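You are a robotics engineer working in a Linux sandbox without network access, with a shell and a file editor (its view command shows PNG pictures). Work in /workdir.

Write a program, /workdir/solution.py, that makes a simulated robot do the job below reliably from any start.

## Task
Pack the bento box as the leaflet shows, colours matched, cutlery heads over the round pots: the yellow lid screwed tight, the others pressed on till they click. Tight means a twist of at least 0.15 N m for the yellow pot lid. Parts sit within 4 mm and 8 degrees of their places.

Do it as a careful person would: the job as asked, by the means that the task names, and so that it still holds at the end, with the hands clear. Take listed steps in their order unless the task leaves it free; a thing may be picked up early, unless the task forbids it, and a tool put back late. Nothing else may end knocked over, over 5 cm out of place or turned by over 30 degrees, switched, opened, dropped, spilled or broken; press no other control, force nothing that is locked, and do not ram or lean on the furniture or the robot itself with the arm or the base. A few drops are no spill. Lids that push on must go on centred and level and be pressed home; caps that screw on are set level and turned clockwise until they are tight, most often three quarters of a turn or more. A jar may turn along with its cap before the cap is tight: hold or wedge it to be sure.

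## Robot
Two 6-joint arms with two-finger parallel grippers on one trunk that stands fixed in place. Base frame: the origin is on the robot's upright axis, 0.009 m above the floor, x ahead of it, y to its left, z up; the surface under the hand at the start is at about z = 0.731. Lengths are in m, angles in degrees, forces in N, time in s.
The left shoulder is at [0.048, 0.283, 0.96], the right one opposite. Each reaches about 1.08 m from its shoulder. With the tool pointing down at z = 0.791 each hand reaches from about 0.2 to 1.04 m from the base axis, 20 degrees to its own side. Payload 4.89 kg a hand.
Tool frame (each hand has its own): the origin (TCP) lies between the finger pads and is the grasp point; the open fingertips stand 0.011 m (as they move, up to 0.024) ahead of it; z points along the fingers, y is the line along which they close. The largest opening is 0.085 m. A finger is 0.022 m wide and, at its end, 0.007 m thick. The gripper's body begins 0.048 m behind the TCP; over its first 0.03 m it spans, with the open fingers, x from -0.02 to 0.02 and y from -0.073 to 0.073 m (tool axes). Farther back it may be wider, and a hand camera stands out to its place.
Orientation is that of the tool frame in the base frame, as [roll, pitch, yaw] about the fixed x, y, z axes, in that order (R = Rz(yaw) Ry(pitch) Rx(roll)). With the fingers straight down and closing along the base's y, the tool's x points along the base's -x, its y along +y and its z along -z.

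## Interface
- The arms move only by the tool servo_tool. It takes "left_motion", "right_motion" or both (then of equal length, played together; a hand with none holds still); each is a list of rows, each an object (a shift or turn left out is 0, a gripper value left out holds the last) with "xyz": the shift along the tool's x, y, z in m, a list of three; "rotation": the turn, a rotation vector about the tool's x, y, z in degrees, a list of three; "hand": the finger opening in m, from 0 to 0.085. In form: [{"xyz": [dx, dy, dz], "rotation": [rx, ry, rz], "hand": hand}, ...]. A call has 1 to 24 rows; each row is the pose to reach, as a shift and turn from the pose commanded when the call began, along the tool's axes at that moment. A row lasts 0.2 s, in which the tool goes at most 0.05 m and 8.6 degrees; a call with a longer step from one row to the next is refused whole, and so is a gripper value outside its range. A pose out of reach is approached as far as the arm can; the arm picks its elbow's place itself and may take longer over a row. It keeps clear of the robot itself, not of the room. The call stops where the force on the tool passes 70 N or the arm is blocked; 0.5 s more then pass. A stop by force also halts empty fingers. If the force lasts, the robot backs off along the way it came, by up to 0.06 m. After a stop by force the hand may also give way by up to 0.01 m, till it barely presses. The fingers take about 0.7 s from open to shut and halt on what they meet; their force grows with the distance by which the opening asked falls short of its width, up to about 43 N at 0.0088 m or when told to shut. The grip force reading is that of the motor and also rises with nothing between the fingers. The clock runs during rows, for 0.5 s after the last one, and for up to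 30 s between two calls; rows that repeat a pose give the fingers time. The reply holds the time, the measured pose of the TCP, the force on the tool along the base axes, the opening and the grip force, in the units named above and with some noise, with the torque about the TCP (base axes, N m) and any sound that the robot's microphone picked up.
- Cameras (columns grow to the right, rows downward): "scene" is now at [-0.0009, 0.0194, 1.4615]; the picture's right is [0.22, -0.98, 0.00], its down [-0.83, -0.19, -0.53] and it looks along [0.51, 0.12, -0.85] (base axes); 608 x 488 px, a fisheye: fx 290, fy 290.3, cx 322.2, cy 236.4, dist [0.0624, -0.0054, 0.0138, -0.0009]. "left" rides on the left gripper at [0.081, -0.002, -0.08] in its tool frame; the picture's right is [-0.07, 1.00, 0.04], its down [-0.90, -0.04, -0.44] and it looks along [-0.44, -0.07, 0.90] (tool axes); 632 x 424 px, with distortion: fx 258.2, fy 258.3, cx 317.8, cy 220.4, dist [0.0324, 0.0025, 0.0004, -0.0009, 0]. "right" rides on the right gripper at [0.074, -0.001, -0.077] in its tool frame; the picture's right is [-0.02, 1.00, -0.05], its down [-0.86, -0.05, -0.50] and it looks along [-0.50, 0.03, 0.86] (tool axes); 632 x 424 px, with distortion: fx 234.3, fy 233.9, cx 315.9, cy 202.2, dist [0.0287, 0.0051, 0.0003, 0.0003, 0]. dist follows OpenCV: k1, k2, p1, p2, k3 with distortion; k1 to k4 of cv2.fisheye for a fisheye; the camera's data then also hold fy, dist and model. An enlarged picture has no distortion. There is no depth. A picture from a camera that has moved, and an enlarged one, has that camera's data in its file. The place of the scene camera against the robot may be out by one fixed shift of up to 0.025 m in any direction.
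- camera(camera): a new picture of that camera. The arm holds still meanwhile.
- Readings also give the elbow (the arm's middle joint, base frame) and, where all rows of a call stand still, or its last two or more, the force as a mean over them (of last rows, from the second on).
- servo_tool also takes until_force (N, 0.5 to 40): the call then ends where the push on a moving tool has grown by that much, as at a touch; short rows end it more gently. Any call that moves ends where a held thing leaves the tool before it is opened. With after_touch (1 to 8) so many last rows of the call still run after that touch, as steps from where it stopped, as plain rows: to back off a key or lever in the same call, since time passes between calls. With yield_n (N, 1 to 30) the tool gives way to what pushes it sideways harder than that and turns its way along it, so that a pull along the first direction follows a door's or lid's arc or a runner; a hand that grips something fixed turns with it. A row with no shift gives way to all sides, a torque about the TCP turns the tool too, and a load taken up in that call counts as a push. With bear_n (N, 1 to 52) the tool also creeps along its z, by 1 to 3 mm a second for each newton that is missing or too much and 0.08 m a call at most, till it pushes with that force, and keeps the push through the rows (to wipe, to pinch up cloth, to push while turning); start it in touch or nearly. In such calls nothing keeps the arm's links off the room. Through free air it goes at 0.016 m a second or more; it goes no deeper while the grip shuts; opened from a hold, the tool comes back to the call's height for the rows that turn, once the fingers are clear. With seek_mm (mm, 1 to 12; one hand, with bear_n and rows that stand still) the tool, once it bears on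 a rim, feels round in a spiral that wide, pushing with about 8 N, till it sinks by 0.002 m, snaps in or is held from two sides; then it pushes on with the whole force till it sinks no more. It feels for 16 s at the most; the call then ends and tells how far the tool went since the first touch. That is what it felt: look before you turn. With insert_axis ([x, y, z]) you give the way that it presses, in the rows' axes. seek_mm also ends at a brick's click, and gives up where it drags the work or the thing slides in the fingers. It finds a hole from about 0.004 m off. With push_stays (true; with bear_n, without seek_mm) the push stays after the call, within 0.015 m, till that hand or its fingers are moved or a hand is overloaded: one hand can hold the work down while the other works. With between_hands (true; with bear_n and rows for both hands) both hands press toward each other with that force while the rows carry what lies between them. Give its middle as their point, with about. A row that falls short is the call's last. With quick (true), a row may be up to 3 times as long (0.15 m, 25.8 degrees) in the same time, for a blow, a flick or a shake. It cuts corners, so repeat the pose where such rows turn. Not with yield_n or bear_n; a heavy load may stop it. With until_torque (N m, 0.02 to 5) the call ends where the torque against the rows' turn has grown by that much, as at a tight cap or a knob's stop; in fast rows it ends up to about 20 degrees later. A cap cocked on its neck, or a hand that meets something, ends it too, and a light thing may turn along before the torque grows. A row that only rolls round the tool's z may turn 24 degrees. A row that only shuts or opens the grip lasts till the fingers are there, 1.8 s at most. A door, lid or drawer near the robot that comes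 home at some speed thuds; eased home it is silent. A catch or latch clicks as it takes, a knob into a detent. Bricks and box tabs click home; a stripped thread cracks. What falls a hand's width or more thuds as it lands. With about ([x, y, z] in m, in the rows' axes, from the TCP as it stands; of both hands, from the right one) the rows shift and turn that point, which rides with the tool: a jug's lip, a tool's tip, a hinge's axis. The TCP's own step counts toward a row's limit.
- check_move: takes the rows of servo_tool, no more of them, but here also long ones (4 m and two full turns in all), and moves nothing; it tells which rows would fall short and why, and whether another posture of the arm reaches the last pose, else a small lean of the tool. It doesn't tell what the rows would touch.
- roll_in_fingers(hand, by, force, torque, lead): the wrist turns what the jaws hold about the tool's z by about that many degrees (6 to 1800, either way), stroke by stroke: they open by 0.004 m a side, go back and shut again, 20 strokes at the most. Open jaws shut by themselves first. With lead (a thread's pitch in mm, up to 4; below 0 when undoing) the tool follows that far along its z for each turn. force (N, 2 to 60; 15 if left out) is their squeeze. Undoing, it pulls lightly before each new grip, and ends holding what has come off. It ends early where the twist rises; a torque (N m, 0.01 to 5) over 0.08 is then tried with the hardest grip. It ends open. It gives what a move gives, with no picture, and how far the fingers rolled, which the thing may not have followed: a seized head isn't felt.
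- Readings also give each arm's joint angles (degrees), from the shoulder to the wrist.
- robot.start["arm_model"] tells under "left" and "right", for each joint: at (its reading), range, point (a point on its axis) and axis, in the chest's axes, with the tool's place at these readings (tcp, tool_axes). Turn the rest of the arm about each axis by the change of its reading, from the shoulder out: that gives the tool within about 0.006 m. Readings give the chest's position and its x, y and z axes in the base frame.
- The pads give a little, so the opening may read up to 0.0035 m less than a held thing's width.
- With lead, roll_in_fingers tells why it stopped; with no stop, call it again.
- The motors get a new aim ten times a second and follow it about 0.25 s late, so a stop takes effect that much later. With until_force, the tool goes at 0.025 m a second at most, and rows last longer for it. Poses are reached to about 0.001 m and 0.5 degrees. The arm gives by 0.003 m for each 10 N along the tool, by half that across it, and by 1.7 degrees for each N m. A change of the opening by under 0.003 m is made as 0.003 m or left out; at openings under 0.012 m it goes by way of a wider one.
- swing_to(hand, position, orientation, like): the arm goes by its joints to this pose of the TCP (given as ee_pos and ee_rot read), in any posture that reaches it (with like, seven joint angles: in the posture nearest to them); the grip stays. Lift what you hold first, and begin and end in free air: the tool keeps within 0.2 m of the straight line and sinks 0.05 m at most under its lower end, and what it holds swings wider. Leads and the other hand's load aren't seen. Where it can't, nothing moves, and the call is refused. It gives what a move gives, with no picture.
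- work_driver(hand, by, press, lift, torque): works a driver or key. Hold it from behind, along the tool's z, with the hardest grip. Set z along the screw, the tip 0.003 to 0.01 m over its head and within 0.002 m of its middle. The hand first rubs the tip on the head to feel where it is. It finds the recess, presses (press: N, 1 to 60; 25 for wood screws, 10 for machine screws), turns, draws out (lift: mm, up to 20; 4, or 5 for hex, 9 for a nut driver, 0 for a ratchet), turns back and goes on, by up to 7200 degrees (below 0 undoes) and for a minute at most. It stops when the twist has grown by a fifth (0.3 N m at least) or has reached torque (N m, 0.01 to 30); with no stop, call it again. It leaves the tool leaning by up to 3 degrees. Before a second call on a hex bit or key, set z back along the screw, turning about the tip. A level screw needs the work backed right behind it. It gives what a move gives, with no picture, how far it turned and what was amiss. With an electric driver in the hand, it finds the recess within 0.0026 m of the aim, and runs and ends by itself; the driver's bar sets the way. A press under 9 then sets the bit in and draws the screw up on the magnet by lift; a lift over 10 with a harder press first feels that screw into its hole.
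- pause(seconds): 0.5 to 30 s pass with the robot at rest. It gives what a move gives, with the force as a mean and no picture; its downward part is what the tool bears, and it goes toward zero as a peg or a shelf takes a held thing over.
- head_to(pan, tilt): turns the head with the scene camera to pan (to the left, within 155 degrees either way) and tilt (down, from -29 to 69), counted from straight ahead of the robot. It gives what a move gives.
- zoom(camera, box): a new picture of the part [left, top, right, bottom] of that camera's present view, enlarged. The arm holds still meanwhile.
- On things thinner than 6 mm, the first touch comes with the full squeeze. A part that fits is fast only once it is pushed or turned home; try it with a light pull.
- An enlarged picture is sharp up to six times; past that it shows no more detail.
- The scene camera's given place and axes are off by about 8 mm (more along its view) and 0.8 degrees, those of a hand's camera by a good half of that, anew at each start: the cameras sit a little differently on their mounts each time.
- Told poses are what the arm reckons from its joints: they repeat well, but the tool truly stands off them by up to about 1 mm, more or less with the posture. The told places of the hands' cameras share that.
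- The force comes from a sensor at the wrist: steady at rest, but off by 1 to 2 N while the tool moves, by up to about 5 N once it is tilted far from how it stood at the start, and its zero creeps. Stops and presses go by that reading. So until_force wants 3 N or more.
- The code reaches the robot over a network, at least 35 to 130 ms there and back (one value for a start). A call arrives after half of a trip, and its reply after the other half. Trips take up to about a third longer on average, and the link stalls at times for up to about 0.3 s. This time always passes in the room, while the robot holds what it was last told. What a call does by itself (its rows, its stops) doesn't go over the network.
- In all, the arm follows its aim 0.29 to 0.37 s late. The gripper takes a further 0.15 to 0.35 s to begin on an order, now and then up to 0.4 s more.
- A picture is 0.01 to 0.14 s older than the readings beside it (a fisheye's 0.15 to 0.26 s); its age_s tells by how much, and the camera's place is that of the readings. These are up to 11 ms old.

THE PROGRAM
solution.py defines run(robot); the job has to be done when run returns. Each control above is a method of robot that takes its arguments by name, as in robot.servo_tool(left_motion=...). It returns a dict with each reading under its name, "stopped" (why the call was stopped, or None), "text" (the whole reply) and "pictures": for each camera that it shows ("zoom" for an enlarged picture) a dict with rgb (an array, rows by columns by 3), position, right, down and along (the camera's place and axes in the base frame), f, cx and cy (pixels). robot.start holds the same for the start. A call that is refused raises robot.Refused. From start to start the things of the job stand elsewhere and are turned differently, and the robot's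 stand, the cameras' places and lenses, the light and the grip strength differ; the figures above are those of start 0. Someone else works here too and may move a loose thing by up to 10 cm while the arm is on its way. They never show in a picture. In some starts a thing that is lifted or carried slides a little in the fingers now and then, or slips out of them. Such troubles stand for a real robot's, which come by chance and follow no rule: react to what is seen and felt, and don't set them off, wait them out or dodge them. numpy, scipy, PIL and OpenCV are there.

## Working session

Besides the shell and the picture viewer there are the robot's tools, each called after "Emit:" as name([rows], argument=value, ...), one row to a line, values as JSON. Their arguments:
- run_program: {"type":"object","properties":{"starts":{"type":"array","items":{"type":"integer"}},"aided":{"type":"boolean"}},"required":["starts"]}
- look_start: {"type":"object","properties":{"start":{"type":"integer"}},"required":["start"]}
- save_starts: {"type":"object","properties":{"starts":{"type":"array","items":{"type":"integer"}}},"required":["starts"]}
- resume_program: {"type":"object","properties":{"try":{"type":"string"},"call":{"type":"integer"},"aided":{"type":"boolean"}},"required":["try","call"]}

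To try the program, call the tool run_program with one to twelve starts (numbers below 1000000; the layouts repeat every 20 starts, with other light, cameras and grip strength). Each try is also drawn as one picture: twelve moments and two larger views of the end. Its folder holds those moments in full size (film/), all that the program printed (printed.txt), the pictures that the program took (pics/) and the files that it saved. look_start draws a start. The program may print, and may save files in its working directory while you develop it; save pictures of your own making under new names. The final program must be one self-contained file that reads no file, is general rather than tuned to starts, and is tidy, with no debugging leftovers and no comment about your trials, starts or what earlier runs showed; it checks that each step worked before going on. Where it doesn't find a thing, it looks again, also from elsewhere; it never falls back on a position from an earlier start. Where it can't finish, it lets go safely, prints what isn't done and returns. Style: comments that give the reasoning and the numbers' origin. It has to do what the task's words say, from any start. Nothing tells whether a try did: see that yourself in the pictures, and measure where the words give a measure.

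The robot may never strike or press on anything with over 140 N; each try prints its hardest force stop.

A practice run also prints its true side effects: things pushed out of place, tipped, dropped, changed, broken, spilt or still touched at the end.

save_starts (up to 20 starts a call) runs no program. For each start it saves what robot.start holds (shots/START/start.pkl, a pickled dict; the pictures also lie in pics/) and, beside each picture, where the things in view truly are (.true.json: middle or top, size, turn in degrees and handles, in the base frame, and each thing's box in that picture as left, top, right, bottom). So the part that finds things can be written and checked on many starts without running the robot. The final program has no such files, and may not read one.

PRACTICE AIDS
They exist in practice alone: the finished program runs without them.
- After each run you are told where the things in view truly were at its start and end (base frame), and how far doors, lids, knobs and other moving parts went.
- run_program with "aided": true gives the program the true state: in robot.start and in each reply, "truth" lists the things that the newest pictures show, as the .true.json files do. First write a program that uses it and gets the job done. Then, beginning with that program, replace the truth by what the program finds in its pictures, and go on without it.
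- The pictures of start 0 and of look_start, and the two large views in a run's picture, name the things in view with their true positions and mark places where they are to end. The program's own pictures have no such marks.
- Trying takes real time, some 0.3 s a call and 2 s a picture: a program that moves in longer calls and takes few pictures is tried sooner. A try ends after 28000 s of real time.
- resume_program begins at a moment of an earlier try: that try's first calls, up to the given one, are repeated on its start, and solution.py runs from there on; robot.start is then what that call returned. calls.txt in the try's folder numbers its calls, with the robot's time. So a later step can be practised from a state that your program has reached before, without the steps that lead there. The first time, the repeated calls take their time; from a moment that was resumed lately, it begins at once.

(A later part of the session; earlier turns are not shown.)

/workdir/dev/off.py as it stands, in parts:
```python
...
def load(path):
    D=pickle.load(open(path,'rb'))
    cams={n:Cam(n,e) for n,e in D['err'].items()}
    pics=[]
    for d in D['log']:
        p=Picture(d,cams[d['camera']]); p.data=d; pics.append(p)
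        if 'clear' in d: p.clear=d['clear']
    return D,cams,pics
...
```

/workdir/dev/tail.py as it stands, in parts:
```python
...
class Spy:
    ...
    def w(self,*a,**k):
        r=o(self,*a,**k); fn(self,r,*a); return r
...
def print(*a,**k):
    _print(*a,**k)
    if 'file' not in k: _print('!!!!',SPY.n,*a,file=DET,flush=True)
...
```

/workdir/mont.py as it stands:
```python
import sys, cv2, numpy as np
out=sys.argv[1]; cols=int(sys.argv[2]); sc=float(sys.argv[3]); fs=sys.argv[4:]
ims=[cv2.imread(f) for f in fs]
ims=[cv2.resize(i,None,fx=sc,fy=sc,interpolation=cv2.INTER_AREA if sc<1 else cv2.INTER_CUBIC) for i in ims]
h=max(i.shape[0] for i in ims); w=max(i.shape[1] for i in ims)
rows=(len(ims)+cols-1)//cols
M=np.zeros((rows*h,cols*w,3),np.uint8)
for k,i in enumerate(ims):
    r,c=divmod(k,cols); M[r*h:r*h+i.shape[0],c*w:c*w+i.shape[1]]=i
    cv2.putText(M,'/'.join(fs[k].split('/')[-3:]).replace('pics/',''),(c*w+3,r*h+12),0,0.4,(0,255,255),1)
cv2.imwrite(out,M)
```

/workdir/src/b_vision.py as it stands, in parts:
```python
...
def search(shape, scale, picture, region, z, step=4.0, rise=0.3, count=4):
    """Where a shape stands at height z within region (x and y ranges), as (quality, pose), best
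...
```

```bash
cd /workdir; cat dev/tail.py; cat dev/ed.py dev/s.sh dev/v.sh; cat dev/off.py | head -80; ls runs | tail -30; nproc
```

```text
# ------------------------------------------------------------------ development wrapper
import pickle, time, os, traceback, json
CFG=json.load(open('/workdir/dev/cfg.json'))
DET=open('detail.txt','w')
def det(*a): print(*a,file=DET,flush=True)
def f1(v,n=1): return '['+' '.join('%.*f'%(n,x) for x in np.ravel(v))+']'
class Spy:
    def __init__(s,robot): s.r=robot; s.n=0; s.start=robot.start; s.Refused=robot.Refused; s.truth=None
    def __getattr__(s,name):
        if name.startswith('__'): raise AttributeError(name)
        def call(**kw):
            rep=getattr(s.r,name)(**kw); s.n+=1
            if rep.get('truth'): s.truth=rep['truth']
            if name=='servo_tool':
                side='left' if 'left_motion' in kw else 'right'; rows=kw[side+'_motion']
                import inspect as I
                who='<'.join(f.function for f in I.stack(0)[2:7] if f.function not in ('follow','pack_one','pack','run','w','<module>','_run_code','_run_module_as_main'))
                extra=[l for l in rep['text'].split('\n') if not l.startswith(('clock','left_','right_','chest','head pan','left joints','right joints'))]
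                det(s.n,side[0],who,len(rows),{k:v for k,v in kw.items() if 'motion' not in k} or '','p',f1(np.array(rep[side+'_ee_pos'])*1000),f1(rep[side+'_ee_rot']),'F',f1(rep[side+'_wrist_force']),'T',f1(rep[side+'_wrist_torque'],2),'w %.1f/%.0f'%(rep[side+'_gripper_width']*1000,rep[side+'_finger_force']),' | '.join(l[:18] if 'as much as was asked' in l else l[:CFG.get('txt',200)] for l in extra))
            return rep
        return call
SPY=None; PICS=[]
_pi=Picture.__init__
def pi(self,data,camera):
    _pi(self,data,camera); self.n=SPY.n; self.data=data; self.fits=[]; self.truth=SPY.truth; PICS.append(self)
    flush(6)
Picture.__init__=pi
def flush(keep):
    os.makedirs('dbg',exist_ok=True)
    while len(PICS)>keep:
        p=PICS.pop(0)
        im=p.data['rgb'].copy(); im[p.clear==0]=im[p.clear==0]*0.7+30
        best={}
        for name,shape,scale,pose,sup in p.fits:
            if sup>=best.get(name,(0,0,0,0.3))[3]: best[name]=(shape,scale,pose,sup)
        for k,(name,(shape,scale,pose,sup)) in enumerate(best.items()):
            T=inverse(p.pose)@sized(pose,scale); pts,ac,c=shape.outline(inverse(T)[:3,3])
            for u,v in p.pixels(apply(T,pts[c])):
                if abs(u)<5000 and abs(v)<5000: cv2.circle(im,(int(u*16),int(v*16)),18,(255,0,255),-1,cv2.LINE_AA,4)
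            cv2.putText(im,'%s %.2f'%(name,sup),(3,30+14*k),0,0.45,(255,255,0),1)
        cv2.imwrite('dbg/%03d.jpg'%p.n,im[...,::-1])
        pickle.dump(dict(data=p.data,clear=np.packbits(p.clear),camera=p.camera.name,err=p.camera.error,truth=p.truth,fits=[(n,sc,po,su) for n,sh,sc,po,su in p.fits]),open('dbg/%03d.pkl'%p.n,'wb'))
_fp=fit_pose
def fit_pose(shape,scale,pictures,pose,shift,turn,*a,**k):
    r=_fp(shape,scale,pictures,pose,shift,turn,*a,**k)
    name=next((n for n,s in list(SHAPES.items())+[('box',BOX),('ribs',RIBS)] if s.patches is shape.patches),getattr(shape,'name','other'))
    for p in pictures: p.fits.append((name,shape,scale,r[0],r[1]))
    import sys
    f=sys._getframe(1); who=f.f_code.co_name
    if who=='fit_standing': who=f.f_back.f_code.co_name
    if who=='fit': who='search' if f.f_back.f_code.co_name=='search' or f.f_back.f_back.f_code.co_name=='search' else 'held'
    if who!='search':
        d=inverse(pose)@r[0]
        det('   ',pictures[0].n,'fit',who,name,'%.2f'%r[1],'d',f1(d[:3,3]*1000),f1(turn_between(pose,r[0])),'at',f1(r[0][:3,3]*1000),'%.1f'%yaw_of(r[0]))
    return r
_se=search
def search(shape,scale,picture,*a,**k):
    r=_se(shape,scale,picture,*a,**k)
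    if picture.camera.name!='scene' and shape is not DOTS and r and r[0][0]>0.3:
        det('   ',picture.n,'search',next((n for n,s in SHAPES.items() if s is shape),'other'),f1([q for q,_ in r],2),f1(r[0][1][:3,3]*1000),'%.1f'%yaw_of(r[0][1]))
    return r
def wrapm(cls,name,fn):
    o=getattr(cls,name)
    def w(self,*a,**k):
        r=o(self,*a,**k); fn(self,r,*a); return r
    setattr(cls,name,w)
def state(w):
    os.makedirs('state',exist_ok=True)
    d={k:v for k,v in w.__dict__.items() if k not in('robot','hands','head')}
    pickle.dump(dict(d=d,start=SPY.start,err=[c.error for c in (w.head,w.hands[0].camera,w.hands[1].camera)]),open('state/%d.pkl'%SPY.n,'wb'))
wrapm(Packer,'approach',lambda w,r:det('== approach',r[0],f1(r[1][:3,3]*1000),'%.1f'%yaw_of(r[1]),'merit %.1f'%(r[2][0]*1000),'room %.1f'%(1000*w.room(r[2][2],r[2][3],r[1]))))
wrapm(Packer,'lower',lambda w,r,hand,goal,*a:det('== lower',hand.holding,r,'off',f1(1000*apply(inverse(goal),hand.position)),f1(turn_between(goal,hand.pose))))
wrapm(Packer,'lean_on',lambda w,r,hand,name,yaw:det('== lean',name,'%.1f'%(1000*r)))
TN={'spoon':'travel spoon','fork':'travel fork','green lid':'green tub lid','brown lid':'brown tub lid','red lid':'red pot lid','yellow lid':'yellow pot lid','box lid':'bento lid'}
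def truly(name,near):
    c=[t for t in SPY.truth or [] if t['name']==TN.get(name,name)]
    return min(c,key=lambda t:np.linalg.norm(np.array(t['centre'])-near)) if c else None
def sh(w,r,hand,name,held):
    mid=(0,0,{'box lid':18.1}.get(name,SHAPES[name].height/2)*w.mm)
    a,b=apply(held,mid),apply(r,mid); t=truly(name,hand.position)
    det('== held',name,'seen',f1(1000*(b-a)),'tilt %.1f'%tilt_of(hand.pose@r),*(('true',f1(1000*(apply(inverse(hand.pose),t['centre'])-a)),t['tilt']) if t else ()))
wrapm(Packer,'sight_held',sh)
_print=print
def print(*a,**k):
    _print(*a,**k)
    if 'file' not in k: _print('!!!!',SPY.n,*a,file=DET,flush=True)
def done(w,r): state(w); det('==== state',SPY.n,'left',w.to_do[:1],'cpu %.0f'%time.process_time())
wrapm(Packer,'pack_one',done); wrapm(Packer,'set_up',done)
def run(robot):
    global SPY
    SPY=Spy(robot)
    resumed=robot.start.get('clock',1)>0
    if resumed:
        S=pickle.load(open(CFG['state'],'rb')); SPY.start=S['start']; n0=int(os.path.basename(CFG['state'])[:-4])
    w=Packer(SPY)
    try:
        if resumed:
            w.__dict__.update(S['d'])
            for c,e in zip((w.head,w.hands[0].camera,w.hands[1].camera),S['err']): c.error=e
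            SPY.n=n0; rep=SPY.pause(seconds=0.5)
            for h in w.hands: h.read(rep)
        else:
            w.set_up()
            det('leaflet',f1(w.leaflet[:2,3]*1000),yaw_of(w.leaflet),w.leaflet_half)
            det('scale %.4f table %.4f'%(w.scale,w.table),'; '.join('%s %s %d'%(n,f1(p[:2,3]*1000,0),yaw_of(p)) for n,p in w.loose))
        if resumed and CFG.get('exec'): exec(open(CFG['exec']).read(),dict(globals(),w=w))
        else: w.pack()
        for h in w.hands: w.park(h)
    except Setback as e:
        print('gave up:',e)
        for h in w.hands: h.look()
    except Exception:
        det(traceback.format_exc()); print(traceback.format_exc()[-120:])
    finally:
        flush(0); print('left:',w.to_do,'calls',SPY.n,'cpu %.0f'%time.process_time())
A,B,C,D,J=['/workdir/src/'+n+'.py' for n in ('a_shapes','b_vision','c_hands','d_scene','e_job')]
T='/workdir/dev/tail.py'
def sub(p,a,b):
    s=open(p).read(); assert a in s,(p,a); open(p,'w').write(s.replace(a,b))
def cut(p,a,b,new):
    s=open(p).read(); i=s.index(a); j=s.index(b,i+1) if b else len(s); open(p,'w').write(s[:i]+new+s[j:])
python3 /workdir/dev/sum.py $1 | grep "^##\|^!!\|scale\|NUDG\|SEEK\|LOW\|seen\|NO\|room -\|yellow" | sed "s/ | h\([0-9-]\)/ h\1/g" | cut -c1-250
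# compact view of a run's detail: v.sh RUN FROM TO
awk -v a=${2:-0} -v b=${3:-9999} '{ if ($1 ~ /^[0-9]+$/) n=$1; if (n>=a && n<=b) print }' /workdir/runs/${1%_*}_start$(echo $1 | grep -q _ && echo ${1#*_} || echo "*")/detail.txt | grep -v "travel<\|<take .*/0 $\|rise<take" | sed "s/{'until_force': 4.0}//; s/  */ /g" | cut -c1-${W:-260}
import pickle,sys,time,glob,numpy as np,cv2
src=''.join(open(f).read() for f in sorted(glob.glob('/workdir/src/[a-z]_*.py')))
exec(src,globals())
sys.path.insert(0,'/workdir/dev')
from show import montage,save
class Cam:
    def __init__(s,name,err): s.name=name; s.error=err
def load(path):
    D=pickle.load(open(path,'rb'))
    cams={n:Cam(n,e) for n,e in D['err'].items()}
    pics=[]
    for d in D['log']:
        p=Picture(d,cams[d['camera']]); p.data=d; pics.append(p)
        if 'clear' in d: p.clear=d['clear']
    return D,cams,pics
def draw(p,items,scale,im=None):
    if im is None:
        im=(p.rgb*255).astype(np.uint8).copy()
        im[p.clear==0]=im[p.clear==0]*0.6+40
    for shape,pose in items:
        T=inverse(p.pose)@sized(pose,scale)
        pts,ac,c=shape.outline(inverse(T)[:3,3])
        for u,v in p.pixels(apply(T,pts[c])):
            if abs(u)<5000 and abs(v)<5000: cv2.circle(im,(int(u*16),int(v*16)),14,(255,0,255),-1,cv2.LINE_AA,4)
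    return im
def loadp(path):
    D=pickle.load(open(path,'rb')); p=Picture(D['data'],Cam(D['camera'],D['err']))
    p.clear=np.unpackbits(D['clear'])[:p.clear.size].reshape(p.clear.shape); p.D=D
    return p
def f1(v,n=1): return '['+' '.join('%.*f'%(n,x) for x in np.ravel(v))+']'
031_start67
031_start69
032_start103
032_start44
032_start60
032_start67
032_start68
032_start85
033_start10
033_start11
033_start12
033_start13
033_start14
034_start11
035_start11
036_start11
037_start13
038_start15
038_start16
038_start17
038_start18
038_start19
039_start16
040_start16
041_start31
041_start33
041_start34
041_start35
041_start36
041_start38
2
```

```bash
cd /workdir; W=210 sh dev/v.sh 041_34 385 412; echo; W=200 sh dev/v.sh 041_35 566 590
```

```text
 386 fit take brown lid 1.00 d [-0.5 0.4 0.0] [0.0 0.0 0.1] at [474.0 -355.6 731.6] 41.4
388 r fingers<grips<take 2 p [473.7 -354.8 756.9] [-180.0 0.2 -138.6] F [0.4 0.6 0.1] T [-0.06 0.06 0.02] w 52.4/38 
389 r move<rise<lift 5 p [473.5 -355.2 777.1] [-180.0 0.2 -138.6] F [0.3 0.7 -0.9] T [-0.10 0.04 0.00] w 52.4/38 
390 r move<lift 6 p [473.8 -354.9 835.6] [-180.0 0.2 -138.6] F [0.4 0.6 -0.3] T [-0.08 0.07 0.00] w 52.4/37 
 392 fit find_box box 1.00 d [-0.2 -0.4 0.2] [0.0 0.0 0.4] at [590.1 5.8 731.8] -7.7
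393 r move<sight<set_in 3 p [574.4 -32.8 836.5] [179.9 -0.2 172.3] F [-0.1 0.7 -0.5] T [-0.09 -0.02 0.00] w 52.4/38 
 392 fit remeasure mince tub 0.97 d [-0.2 0.3 0.0] [0.0 0.0 -0.2] at [528.9 -26.7 735.4] -7.7
 395 fit held brown lid 0.91 d [0.2 0.3 -0.2] [-0.0 0.0 0.1] at [574.3 -32.4 811.0] -7.6
 395 fit held brown lid 0.89 d [0.2 0.3 -0.3] [-0.0 0.0 0.0] at [574.3 -32.4 810.9] -7.7
 395 fit held brown lid 0.89 d [0.3 0.3 4.7] [-0.0 0.0 0.0] at [574.3 -32.4 810.9] -7.7
 395 fit held brown lid 0.21 d [-0.1 -0.5 4.7] [-0.0 0.0 -0.3] at [573.8 -33.2 805.9] -8.0
 395 fit held brown lid 0.91 d [0.7 0.3 3.3] [0.0 0.3 0.0] at [574.8 -32.5 810.5] -7.7
 395 fit held brown lid 0.66 d [-0.4 0.2 1.7] [0.0 4.0 -0.0] at [579.5 -33.2 808.8] -7.7
 395 fit held brown lid 0.29 d [-0.7 0.3 3.8] [0.0 -0.3 0.1] at [567.4 -31.5 811.0] -7.6
== held brown lid seen [-0.2 0.3 0.2] tilt 0.3 true [-0.0 -0.3 0.4] 0
396 r move<set_in 4 p [528.7 -25.5 836.2] [-176.7 -0.2 172.3] F [0.2 0.3 0.1] T [-0.04 0.03 -0.02] w 52.4/38 
397 r feel<lower<set_in 9 p [529.7 -25.2 802.4] [-176.7 -0.2 172.3] F [-0.5 0.5 0.2] T [-0.06 -0.06 0.00] w 52.4/38 
398 r feel<set_down<lower 12 p [529.4 -25.0 791.6] [-176.8 -0.2 172.3] F [0.2 0.2 1.1] T [0.05 0.05 -0.01] w 52.4/38 stopped in row 11 
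== lower brown lid True off [-0.2 0.5 -0.9] [-0.3 0.2 -0.1]
399 r fingers<let_go 2 p [529.4 -25.7 791.7] [-176.5 -0.1 172.4] F [-0.4 0.2 0.5] T [-0.07 0.02 -0.01] w 52.4/1 
400 r move<rise<withdraw<let_go 5 p [529.5 -25.7 806.7] [-176.5 -0.1 172.4] F [0.7 0.0 -0.6] T [0.00 0.10 -0.01] w 52.4/2 
401 r move<rise<withdraw<let_go 4 p [529.2 -25.7 843.5] [-176.5 -0.1 172.4] F [0.7 0.5 -0.5] T [-0.07 0.11 -0.02] w 52.4/2 
402 r move<lean_on<press_home 2 p [529.1 -26.0 843.4] [-179.9 0.0 172.4] F [0.1 0.3 -0.8] T [-0.04 0.02 -0.01] w 52.4/1 
403 r fingers<lean_on<press_home 2 p [529.1 -26.1 843.4] [-179.9 0.0 172.4] F [0.2 0.3 -0.9] T [-0.04 0.02 -0.01] w 52.4/35 
404 r feel<lean_on<press_home 8 p [529.3 -26.9 806.3] [-179.9 0.0 172.4] F [0.3 0.8 -0.7] T [-0.04 0.00 0.02] w 52.4/35 
405 r feel<lean_on<press_home 8 p [529.2 -26.6 795.4] [-179.7 0.2 172.3] F [0.0 -0.2 1.4] T [-0.13 -0.08 -0.02] w 52.4/35 
!!!! 405 the brown lid does not lie true; trying again
406 r move<rise<withdraw 5 p [528.9 -26.9 809.1] [-179.9 0.1 172.4] F [-0.1 0.8 -0.8] T [-0.12 -0.02 -0.01] w 52.4/35 
407 r move<rise<withdraw 4 p [528.9 -26.8 844.0] [-179.8 0.0 172.4] F [0.3 0.5 -0.4] T [-0.06 0.04 -0.02] w 52.4/35 
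!!!! 414 the brown lid is not where it was seen; trying again

567 l fingers<grips<take 2 p [680.3 331.3 779.2] [-179.7 0.0 -99.7] F [-1.9 0.4 0.1] T [-0.21 -0.18 -0.07] w 16.6/28 
568 l move<rise<lift 5 p [680.5 331.3 799.0] [-179.8 0.0 -99.7] F [-0.5 -0.2 -2.6] T [0.03 -0.08 -0.01] w 16.6/29 
569 l move<lift 7 p [680.8 331.2 864.9] [179.8 -0.1 -99.7] F [-0.8 -0.6 -3.1] T [0.09 -0.11 -0.02] w 16.6/29 
 571 fit find_box box 0.70 d [0.4 0.5 -0.0] [0.0 0.0 0.0] at [648.4 51.9 734.6] 83.9
 572 search other [0.69 0.53 0.52] [619.3 45.9 734.6] 173.9
 575 fit find_box box 0.34 d [-0.2 2.6 0.1] [0.0 0.0 0.0] at [619.4 48.6 734.7] -6.1
578 l fingers<grips<set_aside 2 p [574.0 46.5 864.5] [179.9 0.1 -96.0] F [-1.0 -0.5 -2.9] T [0.06 -0.15 -0.01] w 16.6/29 
580 l move<put_down<set_aside 2 p [680.3 331.3 865.1] [-179.8 0.3 -99.6] F [-1.7 -0.2 -3.0] T [0.04 -0.24 0.00] w 16.6/29 
581 l feel<lower<put_down 19 p [680.5 331.5 790.6] [-179.7 -0.2 -99.6] F [-1.5 -0.8 -2.6] T [0.11 -0.21 0.00] w 16.6/29 
582 l feel<set_down<lower 11 p [680.4 331.4 779.3] [-179.7 0.0 -99.6] F [-0.9 -0.3 0.9] T [0.03 0.06 0.04] w 16.6/29 stopped in row 11 
== lower box lid True off [-0.1 -0.1 -0.1] [0.0 -0.0 -0.1]
583 l fingers<let_go<set_aside 2 p [680.4 331.4 779.3] [-179.7 0.0 -99.6] F [-1.0 -0.4 -0.3] T [0.05 -0.13 0.01] w 19.8/0 
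584 l move<rise<withdraw<let_go 5 p [680.4 331.7 794.8] [-179.7 0.0 -99.6] F [-0.4 -1.0 -1.4] T [0.14 -0.05 -0.01] w 19.8/0 
585 l move<rise<withdraw<let_go 5 p [680.1 331.5 852.5] [-179.7 0.0 -99.6] F [-0.5 0.2 -1.6] T [-0.03 -0.07 -0.03] w 19.8/0 
!!!! 585 the box is not where it was; trying again
586 l move<rise<withdraw 5 p [680.1 331.5 867.2] [-179.7 0.0 -99.6] F [-0.8 -0.6 -1.2] T [0.08 -0.10 -0.01] w 19.8/0 
587 l move<rise<withdraw 2 p [680.3 331.5 877.8] [-179.7 0.0 -99.6] F [-1.9 0.5 -2.0] T [-0.07 -0.26 -0.02] w 19.8/0 
 589 search box lid [0.99 0.99 0.99 0.99 0.33] [679.6 331.7 734.1] 80.4
```

```bash
cd /workdir; cat > dev/letgo.py <<'E'
import glob,re,collections
R=collections.defaultdict(list)
for f in sorted(glob.glob('runs/0[34]*/detail.txt')):
    prev=None;name=None;sc=None
    for l in open(f):
        m=re.match(r'scale ([\d.]+)',l)
        if m: sc=float(m[1])
        m=re.match(r'== approach ([a-z ]+) \[',l)
        if m: name=m[1]
        m=re.search(r' w ([\d.]+)/(\d+)',l)
        if m:
            if 'fingers<let_go' in l and prev and sc: R[name].append((round(float(m[1])-prev,1),round(prev/sc,1)))
            prev=float(m[1])
for n,v in R.items():
    d=sorted(x[0] for x in v); w=sorted(x[1] for x in v); print(n,len(v),'grow',d[:4],d[len(d)//2],d[-1],'held/s',w[0],w[len(w)//2],w[-1])
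E
python3 dev/letgo.py; grep -h "^scale" runs/041_start34/detail.txt | cut -c1-30; python3 dev/slips.py 2>&1 | tail -30
```

```text
ice pack 30 grow [3.0, 3.0, 3.0, 3.0] 3.5 3.8 held/s 23.7 24.0 24.2
divider 49 grow [9.5, 9.5, 9.6, 9.6] 9.9 10.7 held/s 3.6 4.0 4.3
salsa pot 25 grow [3.0, 3.0, 3.1, 3.2] 3.4 8.1 held/s 41.3 45.0 45.7
dressing pot 24 grow [2.8, 2.9, 3.0, 3.1] 3.7 8.4 held/s 33.3 37.2 37.6
lettuce tub 25 grow [2.7, 2.8, 2.8, 3.0] 3.2 6.7 held/s 44.0 47.8 48.0
mince tub 24 grow [2.4, 3.0, 3.0, 3.1] 3.3 3.9 held/s 47.6 47.9 48.1
yellow lid 23 grow [2.7, 2.7, 2.8, 2.8] 3.2 15.2 held/s 31.6 44.9 45.3
red lid 22 grow [2.4, 2.6, 2.7, 2.8] 3.4 4.4 held/s 52.1 53.0 53.4
brown lid 27 grow [0.0, 1.9, 2.2, 2.4] 2.9 15.6 held/s 43.3 55.2 55.4
green lid 22 grow [1.6, 2.1, 2.2, 2.2] 2.7 3.2 held/s 54.7 55.1 55.4
cutlery rest 21 grow [2.7, 2.7, 2.8, 2.8] 3.1 10.6 held/s 47.5 54.0 54.2
spoon 21 grow [2.6, 2.6, 2.7, 2.7] 2.8 3.4 held/s 11.7 11.9 12.3
fork 23 grow [2.6, 2.6, 2.7, 2.7] 2.8 3.4 held/s 11.7 12.0 12.3
box lid 27 grow [2.8, 3.0, 3.0, 3.0] 3.2 3.8 held/s 15.6 15.9 16.1
scale 0.9509 table 0.7316 ice 
Traceback (most recent call last):
  File "/workdir/dev/slips.py", line 4, in <module>
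    for d in sorted(glob.glob('/workdir/runs/%s_start*'%sys.argv[1])):
                                                        ~~~~~~~~^^^
IndexError: list index out of range
```

```bash
cd /workdir; cat dev/slips.py; grep -H "slipped in\|left the tool" runs/0[2-4]*/detail.txt | grep -v "lean_on\|screw_tight\|press_home" | grep -v '!!!!' | sed 's/runs.//; s/.detail.txt//' | cut -c1-170 | head -40; ls -d runs/0[2-4]* | wc -l
```

```text
import glob,re,pickle,os,sys,numpy as np
TN={'spoon':'travel spoon','fork':'travel fork','green lid':'green tub lid','brown lid':'brown tub lid','red lid':'red pot lid','yellow lid':'yellow pot lid','box lid':'bento lid'}
N=0;picks=0
for d in sorted(glob.glob('/workdir/runs/%s_start*'%sys.argv[1])):
    if not os.path.exists(d+'/detail.txt'): continue
    L=open(d+'/detail.txt').read().split('\n'); N+=1
    for i,l in enumerate(L):
        m=re.match(r'== approach (.*?) \[',l)
        if m: name=m[1]; picks+=1
        if 'grips<take' in l: z0=np.array(re.search(r'p \[(.*?)\]',l)[1].split(),float); n0=int(l.split()[0]); rows=0
        if re.match(r'\d+ [lr] ',l) and 'left the tool' not in l and 'rows' in dir(): rows+=int(l.split()[3])+2.5
        if 'left the tool' in l and 'lift_off' not in l:
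            n=int(l.split()[0]); p=np.array(re.search(r'p \[(.*?)\]',l)[1].split(),float); t=None
            for k in range(n,n+120):
                f=f'{d}/dbg/{k:03d}.pkl'
                if os.path.exists(f):
                    c=[x for x in pickle.load(open(f,'rb')).get('truth') or [] if x['name']==TN.get(name,name)]
                    if c: t=min(c,key=lambda x:np.linalg.norm(np.array(x['centre'][:2])*1000-p[:2])); break
            print(d[14:],n,name,l.split()[2][-16:],re.search(r'row (\d+)',l)[1]+'/'+l.split()[3] if 'in row' in l else '','t %.1f'%(0.2*(rows-4.5+int((re.search(r'row (\d+)',l) or [0,0])[1]))),'moved',(p-z0).round(),'tilt',t and t['tilt'],'off',t and (np.array(t['centre'][:2])*1000-p[:2]).round(),'|',[x for x in L if 'left: ' in x][-1][9:30] if any('left: ' in x for x in L) else '')
print(N,'runs',picks,'picks')
020_start5:52 l move<rise<lift 6  p [317.1 47.3 869.3] [179.9 0.2 94.5] F [-0.2 0.4 -0.3] T [-0.05 -0.01 -0.01] w 13.3/0 stopped in row 5 (left hand): the held thing left
022_start1:116 r move<travel<find_box<sight 19  p [434.8 -293.9 875.8] [-179.8 -0.1 151.6] F [-0.4 0.1 0.2] T [0.02 -0.07 0.02] w 0.0/30 stopped in row 8 (right hand): th
025_start24:175 l move<rise<lift 5  p [767.3 29.9 818.7] [180.0 -0.2 -179.9] F [0.1 0.3 0.0] T [-0.01 0.02 -0.02] w 42.4/0 stopped in row 5 (left hand): the held thing le
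028_start42:413 r move<travel<find_box<sight 19  p [703.2 -308.3 843.1] [-179.9 0.3 177.7] F [-0.1 -0.3 -0.2] T [0.03 -0.02 0.02] w 36.0/0 stopped in row 8 (right hand): 
028_start47:92 r move<lift 6  p [351.8 -170.8 879.4] [179.9 0.2 140.7] F [-0.1 -0.6 -0.4] T [0.07 -0.01 -0.03] w 0.0/28 stopped in row 4 (right hand): the held thing left
028_start48:406 r move<travel<find_box<sight 24  p [534.5 -447.4 841.5] [179.7 0.0 -118.7] F [0.0 1.1 1.0] T [-0.15 -0.02 -0.01] w 46.8/0 stopped in row 5 (right hand): t
031_start102:228 r move<lift 7  p [610.0 -198.1 872.7] [180.0 0.1 -117.7] F [0.0 0.9 -0.8] T [-0.11 -0.01 -0.02] w 46.5/0 stopped in row 6 (right hand): the held thing le
031_start69:268 r move<travel<find_box<sight 17  p [618.3 -392.2 839.9] [-179.7 0.0 176.4] F [0.8 -0.7 0.6] T [0.10 0.12 0.00] w 29.2/0 stopped in row 8 (right hand): the
032_start103:497 l move<travel<find_box<sight 14  p [415.1 52.1 855.8] [179.8 -0.1 -125.6] F [-0.5 0.1 0.5] T [-0.04 -0.07 0.00] w 0.0/22 stopped in row 6 (left hand): th
032_start103:515 l move<lift 7  p [394.2 92.4 855.1] [180.0 -0.3 -121.4] F [-0.3 -0.4 0.2] T [0.05 -0.04 -0.01] w 0.0/25 stopped in row 7 (left hand): the held thing left
032_start68:93 r move<travel<find_box<sight 21  p [733.7 18.3 869.5] [-179.7 0.1 94.8] F [-0.1 0.0 -0.5] T [-0.01 -0.02 0.01] w 0.0/33 stopped in row 19 (right hand): the
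032_start68:326 r move<lift 7  p [534.6 -117.4 868.2] [179.9 0.2 -180.0] F [-0.1 0.2 -0.1] T [-0.04 -0.02 0.00] w 35.7/0 stopped in row 5 (right hand): the held thing lef
033_start12:163 r move<lift 7  p [729.6 -116.7 858.9] [-180.0 0.1 179.7] F [-0.7 -0.2 -0.4] T [0.04 -0.13 0.01] w 44.4/0 stopped in row 4 (right hand): the held thing lef
033_start12:384 r move<lift 7  p [813.9 -365.6 843.1] [-179.7 0.0 -178.5] F [0.0 0.1 0.0] T [-0.01 -0.01 0.00] w 46.6/0 stopped in row 7 (right hand): the held thing left
041_start31:192 r move<travel<find_box<sight 17  p [516.1 -12.2 890.2] [-179.9 0.0 115.4] F [-0.1 0.0 0.1] T [0.01 -0.05 0.01] w 45.2/0 stopped in row 13 (right hand): th
73
```

```bash
cd /workdir; python3 dev/slips.py "0[2-4]*" 2>&1 | cut -c1-170; W=200 sh dev/v.sh 041_36 48 75 | cut -c1-170
```

```text
020_start5 52 ice pack move<rise<lift 5/6 t 2.5 moved [ 0.  0. 80.] tilt None off None | eft: [['ice pack'], [
022_start1 116 divider l<find_box<sight 8/19 t 4.8 moved [ 10. 225.  79.] tilt 0 off [ -8. -96.] | left: [] calls 544 cp
025_start24 175 salsa pot move<rise<lift 5/5 t 1.0 moved [ 0. -0. 20.] tilt 0 off [-2.  1.] | left: [] calls 543 cp
028_start42 413 yellow lid l<find_box<sight 8/19 t 5.0 moved [-20. 219.  87.] tilt 0 off [ -3. -45.] | left: [] calls 702 cp
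028_start47 92 divider move<lift 4/6 t 2.3 moved [-0.  0. 75.] tilt 0 off [-4.  2.] | left: [] calls 550 cp
028_start48 406 brown lid l<find_box<sight 5/24 t 4.4 moved [31. 85. 87.] tilt 0 off [ 54. -25.] | left: [] calls 574 cp
031_start102 228 lettuce tub move<lift 6/7 t 2.7 moved [ 0. -0. 86.] tilt 0 off [-4. -3.] | left: [] calls 582 cp
031_start69 268 yellow lid l<find_box<sight 8/17 t 4.8 moved [ 26. 203.  77.] tilt 0 off [ -2. -85.] | left: [] calls 584 cp
032_start103 497 spoon l<find_box<sight 6/14 t 4.6 moved [ 74. -59.  85.] tilt 0 off [-40.   7.] | left: [] calls 581 cp
032_start103 515 spoon move<lift 7/7 t 2.9 moved [-0.  0. 85.] tilt 0 off [-10. -27.] | left: [] calls 581 cp
032_start68 93 divider l<find_box<sight 19/21 t 7.2 moved [ 91. 587.  81.] tilt 180 off [ 28. -89.] | left: [['dressing pot
032_start68 326 dressing pot move<lift 5/7 t 2.5 moved [-0. -0. 81.] tilt 88 off [ -4. -39.] | left: [['dressing pot
033_start12 163 salsa pot move<lift 4/7 t 2.3 moved [-0. -0. 72.] tilt None off None | left: [] calls 575 cp
033_start12 384 brown lid move<lift 7/7 t 2.9 moved [-9. -1. 88.] tilt None off None | left: [] calls 575 cp
041_start31 192 salsa pot l<find_box<sight 13/17 t 6.0 moved [127. 338.  89.] tilt 23 off [ -6. -62.] | left: [['salsa pot'],
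73 runs 833 picks
 54 search ice pack [0.90 0.90 0.90 0.43] [667.5 -10.6 730.9] 97.6
 56 search ice pack [0.90 0.89 0.89 0.48] [667.4 -10.9 730.4] 97.5
== approach ice pack [667.4 -10.9 731.1] 97.5 merit 8.2 room 11.0
 59 fit take ice pack 0.25 d [1.7 0.2 0.0] [0.0 0.0 -0.7] at [666.9 -9.2 731.1] 96.8
!!!! 59 the ice pack is no longer where it was seen; trying again
60 r move<rise<withdraw 5 p [667.8 -10.4 818.2] [-179.8 0.1 97.7] F [0.1 0.2 -0.5] T [-0.02 0.01 0.00] w 36.3/0 
61 r move<rise<withdraw 3 p [667.3 -10.7 848.1] [-179.8 0.1 97.7] F [0.0 0.1 -0.3] T [0.00 0.02 0.00] w 36.3/0 
 67 search ice pack [0.40 0.40 0.38 0.35 0.22 0.14] [771.7 -22.2 731.4] 92.0
 68 search ice pack [0.41 0.41 0.40 0.39 0.35 0.29] [771.3 -22.1 731.1] 91.9
!!!! 68 the ice pack is not where it was seen; trying again
 74 search ice pack [0.39 0.39 0.38 0.34 0.14 0.10] [771.7 -22.4 731.1] 92.0
 75 search ice pack [0.45 0.45 0.42 0.41 0.33 0.25] [745.7 -22.4 730.8] 91.9
!!!! 75 the ice pack is not where it was seen; trying again
```

```bash
cd /workdir; W=150 sh dev/v.sh 022_1 116 135 | grep -v "rise<" | head -24; echo; W=150 sh dev/v.sh 032_68 93 125 | grep -v "rise<" | head -30; ls runs/032_start68/dbg | sed -n 50,75p | tr '\n' ' '
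```

```text
117 r fingers<grips 2 p [434.9 -294.0 875.8] [180.0 -0.1 151.6] F [-0.3 -0.4 0.2] T [0.07 -0.05 0.02] w 0.0/30 
118 r fingers<let_go 2 p [434.9 -294.0 875.8] [180.0 -0.1 151.6] F [-0.2 -0.1 0.0] T [0.03 -0.04 0.02] w 13.9/0 
!!!! 120 the divider slipped in the fingers; trying again
 123 search divider [0.86 0.86 0.48 0.30] [426.2 -387.3 746.5] 142.9
 125 search divider [0.89 0.82 0.56] [423.6 -386.7 746.6] 143.0
== approach divider [423.6 -386.7 746.6] 143.0 merit 5.7 room 3.2
 128 fit take divider 0.84 d [1.1 -0.2 -0.0] [0.0 0.0 -0.1] at [422.9 -385.9 746.6] 142.9
130 r fingers<grips<take 2 p [433.0 -394.5 797.4] [-180.0 0.0 143.0] F [-0.4 -0.3 0.3] T [0.05 -0.07 0.02] w 4.0/33 
132 r move<lift 6 p [433.1 -394.4 874.9] [-180.0 0.0 143.0] F [-0.4 0.1 -0.5] T [0.00 -0.06 0.01] w 4.0/33 
 134 fit find_box box 1.00 d [-0.2 -0.2 -0.2] [0.0 0.0 0.0] at [474.1 26.7 740.9] 179.9
 135 fit held divider 0.41 d [-0.3 -0.8 -0.0] [-0.0 0.0 -0.1] at [437.0 27.3 823.2] 179.7
 135 fit held divider 0.78 d [-5.7 -0.4 -4.9] [0.0 -0.1 -0.1] at [442.5 26.9 818.3] 179.7
 135 fit held divider 0.81 d [-6.2 -0.3 -1.3] [0.0 -0.5 -0.0] at [442.9 26.8 815.9] 179.8
 135 fit held divider 0.81 d [-11.8 -0.3 -4.7] [-0.0 4.9 -0.0] at [442.7 26.8 816.0] 179.8
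 135 fit held divider 0.64 d [-1.5 -0.2 -2.3] [-0.0 -1.0 0.1] at [443.9 26.7 816.9] 179.9
 135 fit held divider 0.77 d [-17.5 -0.3 -5.0] [-0.0 10.2 -0.0] at [442.6 26.8 815.5] 179.8
 135 fit held divider 0.57 d [3.3 -0.1 -0.3] [-0.0 -2.1 0.1] at [444.5 26.6 817.5] 179.9
 135 fit held divider 0.83 d [-6.6 -0.2 2.3] [-0.0 -1.0 0.0] at [443.4 26.7 813.5] 179.8
== held divider seen [-5.8 0.4 4.9] tilt 0.1 true [-6.3 -0.6 4.5] 0

94 r fingers<grips 2 p [733.7 18.1 869.4] [-179.7 0.0 94.8] F [0.0 0.3 -0.4] T [-0.05 -0.01 0.02] w 0.0/32 
95 r fingers<let_go 2 p [733.7 18.2 869.4] [-179.7 0.0 94.8] F [0.0 0.5 -0.3] T [-0.08 0.00 0.02] w 14.1/0 
!!!! 97 the divider slipped in the fingers; trying again
 101 search divider [0.69 0.69 0.69 0.67 0.41 0.35] [762.5 -73.1 735.4] 117.9
 104 search divider [0.84 0.75 0.75 0.75 0.75] [763.4 -74.2 735.0] 117.9
== approach divider [763.4 -74.2 735.3] 117.9 merit 7.4 room 5.9
 107 fit take divider 0.96 d [-2.6 -0.1 -0.6] [0.0 0.0 -0.0] at [764.8 -76.5 734.6] 117.9
!!!! 107 the divider is no longer where it was seen; trying again
 111 search divider [0.96 0.96 0.96 0.96 0.54 0.17] [681.1 -567.0 735.4] 92.0
 113 search divider [1.00 1.00 1.00 0.73 0.49 0.28] [681.4 -567.2 734.4] 92.0
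== approach divider [681.4 -567.2 735.3] 92.0 merit 8.1 room 30.4
 116 fit take divider 1.00 d [0.2 0.2 -1.0] [0.0 0.0 -0.0] at [681.2 -567.0 734.3] 91.9
118 r fingers<grips<take 2 p [681.8 -567.2 787.8] [-179.8 0.1 92.1] F [0.0 -0.1 0.0] T [0.03 0.00 0.00] w 4.5/36 
120 r move<lift 7 p [681.6 -567.5 869.6] [-179.8 0.1 92.1] F [0.1 0.0 -0.9] T [0.01 0.04 -0.02] w 4.5/36 
 122 fit find_box box 0.99 d [0.6 -1.2 -0.1] [0.0 0.0 -0.1] at [706.0 -12.8 729.3] -84.8
 122 fit remeasure ribs 1.00 d [0.6 -0.0 0.0] [0.0 0.0 0.1] at [706.8 -13.1 733.7] 5.3
 123 fit held divider 1.00 d [-0.1 -0.0 -0.5] [-0.0 -0.0 0.0] at [734.0 24.6 816.8] 95.3
 123 fit held divider 1.00 d [-0.2 -0.0 -0.7] [-0.0 0.0 0.0] at [734.0 24.5 816.6] 95.3
 123 fit held divider 1.00 d [-0.2 -0.0 4.3] [-0.0 0.0 -0.0] at [734.0 24.5 816.6] 95.3
 123 fit held divider 1.00 d [-0.2 -0.0 9.3] [-0.0 0.0 0.0] at [734.0 24.5 816.6] 95.3
 123 fit held divider 1.00 d [-0.2 -0.1 3.2] [-0.0 0.0 0.0] at [734.0 24.5 816.5] 95.3
 123 fit held divider 1.00 d [5.8 -0.0 3.3] [-0.0 -0.0 -0.0] at [734.0 24.5 816.6] 95.3
 123 fit held divider 1.00 d [-6.3 -0.0 3.2] [-0.0 0.1 -0.0] at [734.0 24.5 816.5] 95.3
== held divider seen [-0.1 0.0 0.5] tilt 0.2 true [0.2 0.0 -0.1] 0
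124 r move<set_in 7 p [712.8 -75.6 870.2] [-179.9 0.0 94.8] F [0.1 0.2 -0.7] T [-0.04 0.03 0.01] w 4.5/36 
125 r feel<lower<set_in 2 p [712.6 -75.6 862.0] [-179.9 0.0 94.8] F [0.0 0.1 0.1] T [-0.04 0.03 0.01] w 4.5/36 
066.pkl 072.jpg 072.pkl 078.jpg 078.pkl 080.jpg 080.pkl 083.jpg 083.pkl 085.jpg 085.pkl 088.jpg 088.pkl 100.jpg 100.pkl 101.jpg 101.pkl 104.jpg 104.pkl 107.jpg 107.pkl 111.jpg 111.pkl 113.jpg 113.pkl 116.jpg 
```

```bash
cd /workdir; python3 - <<'E'
import pickle,glob
for n in (56,59,63,64,67,68):
    try: D=pickle.load(open(f'runs/041_start36/dbg/{n:03d}.pkl','rb'))
    except: continue
    for t in D['truth']:
        if t['name']=='ice pack': print(n,{k:v for k,v in t.items() if k not in('box','name')})
E
grep -n "^5[5-9] " runs/041_start36/detail.txt | cut -c1-260; cat runs/041_start36/calls.txt | sed -n 54,62p | cut -c1-120
grep -H "is no longer where\|is not where it was" runs/0[34]*/detail.txt | grep -v "041_start3[1456]\|032_start68" | cut -c6-100
```

```text
56 {'centre': [0.667, -0.011, 0.754], 'size': [0.025, 0.168, 0.045], 'yaw': -172.0, 'tilt': 0, 'foot_top_z': [0.731, 0.776]}
59 {'centre': [0.758, -0.023, 0.743], 'size': [0.025, 0.168, 0.045], 'yaw': 2.0, 'tilt': 90, 'foot_top_z': [0.731, 0.756]}
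63 {'centre': [0.758, -0.023, 0.743], 'size': [0.025, 0.168, 0.045], 'yaw': 2.0, 'tilt': 90, 'foot_top_z': [0.731, 0.756]}
64 {'centre': [0.758, -0.023, 0.743], 'size': [0.025, 0.168, 0.045], 'yaw': 2.0, 'tilt': 90, 'foot_top_z': [0.731, 0.756]}
67 {'centre': [0.758, -0.023, 0.743], 'size': [0.025, 0.168, 0.045], 'yaw': 2.0, 'tilt': 90, 'foot_top_z': [0.731, 0.756]}
68 {'centre': [0.758, -0.023, 0.743], 'size': [0.025, 0.168, 0.045], 'yaw': 2.0, 'tilt': 90, 'foot_top_z': [0.731, 0.756]}
38:55 r move<travel<approach 5  p [667.6 -10.8 847.8] [-179.7 0.1 97.7] F [0.1 -0.2 0.3] T [0.04 0.02 0.00] w 85.0/0 
41:57 r move<take 2  p [667.7 -10.7 848.0] [-179.8 0.1 97.7] F [0.2 0.1 0.1] T [-0.01 0.01 0.01] w 36.3/0 
42:58 r feel<take 9 {'until_force': 4.0} p [667.9 -10.2 803.5] [-179.8 0.1 97.7] F [0.3 0.1 -0.1] T [0.00 0.05 0.01] w 36.3/0 
54 143.4 s zoom
55 145.1 s servo_tool
56 145.2 s zoom
57 146.9 s servo_tool
58 149.4 s servo_tool
59 149.4 s zoom
60 151.1 s servo_tool
61 152.3 s servo_tool
62 156.6 s servo_tool
031_start103/detail.txt:!!!! 86 the divider is not where it was seen; trying again
031_start122/detail.txt:!!!! 231 the mince tub is no longer where it was seen; trying again
031_start122/detail.txt:!!!! 462 the spoon is no longer where it was seen; trying again
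031_start44/detail.txt:!!!! 84 the divider is not where it was seen; trying again
031_start44/detail.txt:!!!! 91 the divider is not where it was seen; trying again
031_start44/detail.txt:!!!! 100 the divider is not where it was seen; trying again
031_start69/detail.txt:!!!! 318 the brown lid is no longer where it was seen; trying again
032_start103/detail.txt:!!!! 151 the salsa pot is no longer where it was seen; trying again
032_start44/detail.txt:!!!! 59 the ice pack is no longer where it was seen; trying again
033_start11/detail.txt:!!!! 61 the ice pack is no longer where it was seen; trying again
033_start13/detail.txt:!!!! 215 the mince tub is not where it was seen; trying again
033_start13/detail.txt:!!!! 222 the mince tub is not where it was seen; trying again
038_start17/detail.txt:!!!! 59 the ice pack is no longer where it was seen; trying again
038_start19/detail.txt:!!!! 144 the salsa pot is no longer where it was seen; trying again
039_start16/detail.txt:!!!! 519 the fork is not where it was seen; trying again
```

```bash
cd /workdir; python3 mont.py /tmp/m1.png 3 0.6 runs/041_start36/dbg/056.jpg runs/041_start36/dbg/059.jpg runs/041_start36/dbg/068.jpg; ls runs/032_start68/dbg | tr '\n' ' ' | grep -o "3[2-5][0-9].jpg" | tr '\n' ' '
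```

```text
322.jpg 332.jpg 334.jpg 337.jpg 343.jpg 344.jpg 348.jpg 354.jpg 356.jpg 358.jpg 359.jpg 
```

View /tmp/m1.png

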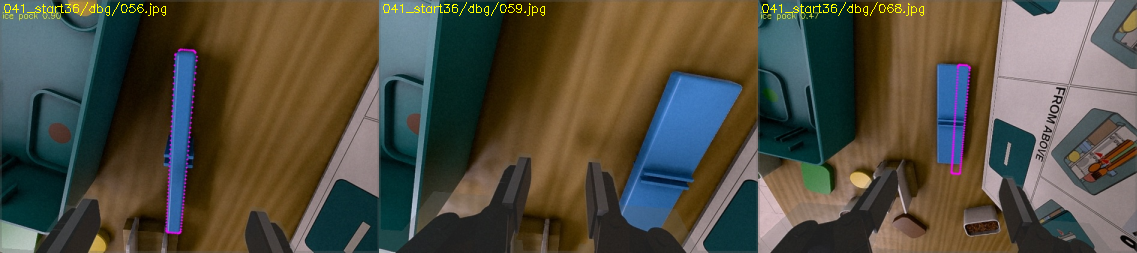

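```bash
cd /workdir; ls runs/041_start31/dbg | grep jpg | tr '\n' ' ' | grep -o "\(19[0-9]\|2[0-2][0-9]\).jpg" | tr '\n' ' '; python3 - <<'E'
import pickle,glob
for r,n,nm in (('032_start68',334,'dressing pot'),('041_start31',200,'salsa pot')):
  for k in range(n,n+5):
    try: D=pickle.load(open(f'runs/{r}/dbg/{k:03d}.pkl','rb'))
    except: continue
    for t in D['truth']:
        if t['name']==nm: print(r,k,{k:v for k,v in t.items() if k not in('box','name')})
    break
E
grep -h "^scale" runs/032_start68/detail.txt runs/041_start31/detail.txt runs/041_start36/detail.txt | cut -c1-30; python3 mont.py /tmp/m1.png 2 0.8 runs/032_start68/dbg/332.jpg runs/032_start68/dbg/334.jpg runs/041_start31/dbg/198.jpg runs/041_start31/dbg/199.jpg
```

```text
196.jpg 197.jpg 199.jpg 201.jpg 204.jpg 210.jpg 211.jpg 215.jpg 221.jpg 223.jpg 225.jpg 227.jpg 032_start68 334 {'centre': [0.531, -0.156, 0.75], 'size': [0.04, 0.04, 0.041], 'yaw': -13.0, 'tilt': 88, 'foot_top_z': [0.724, 0.776]}
041_start31 201 {'centre': [0.51, -0.074, 0.772], 'size': [0.049, 0.049, 0.041], 'yaw': -76.0, 'tilt': 23, 'foot_top_z': [0.74, 0.804]}
scale 1.0723 table 0.7294 brow
scale 1.0777 table 0.7442 ice 
scale 1.0223 table 0.7311 minc[ WARN:0@0.014] global loadsave.cpp:275 findDecoder imread_('runs/041_start31/dbg/198.jpg'): can't open/read file: check file path/integrity
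Traceback (most recent call last):
  File "/workdir/mont.py", line 4, in <module>
    ims=[cv2.resize(i,None,fx=sc,fy=sc,interpolation=cv2.INTER_AREA if sc<1 else cv2.INTER_CUBIC) for i in ims]
         ~~~~~~~~~~^^^^^^^^^^^^^^^^^^^^^^^^^^^^^^^^^^^^^^^^^^^^^^^^^^^^^^^^^^^^^^^^^^^^^^^^^^^^^^
cv2.error: OpenCV(4.12.0) /io/opencv/modules/imgproc/src/resize.cpp:4208: error: (-215:Assertion failed) !ssize.empty() in function 'resize'
```

View /tmp/m1.png

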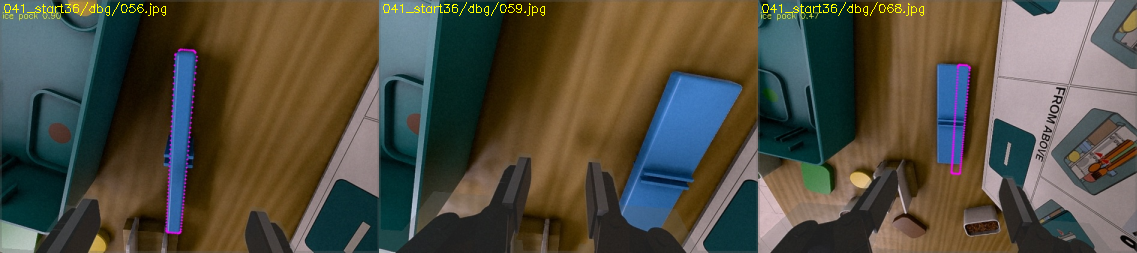

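```bash
cd /workdir; python3 mont.py /tmp/m2.png 2 0.8 runs/032_start68/dbg/332.jpg runs/032_start68/dbg/334.jpg runs/041_start31/dbg/196.jpg runs/041_start31/dbg/197.jpg
```

```text
(no output)
```

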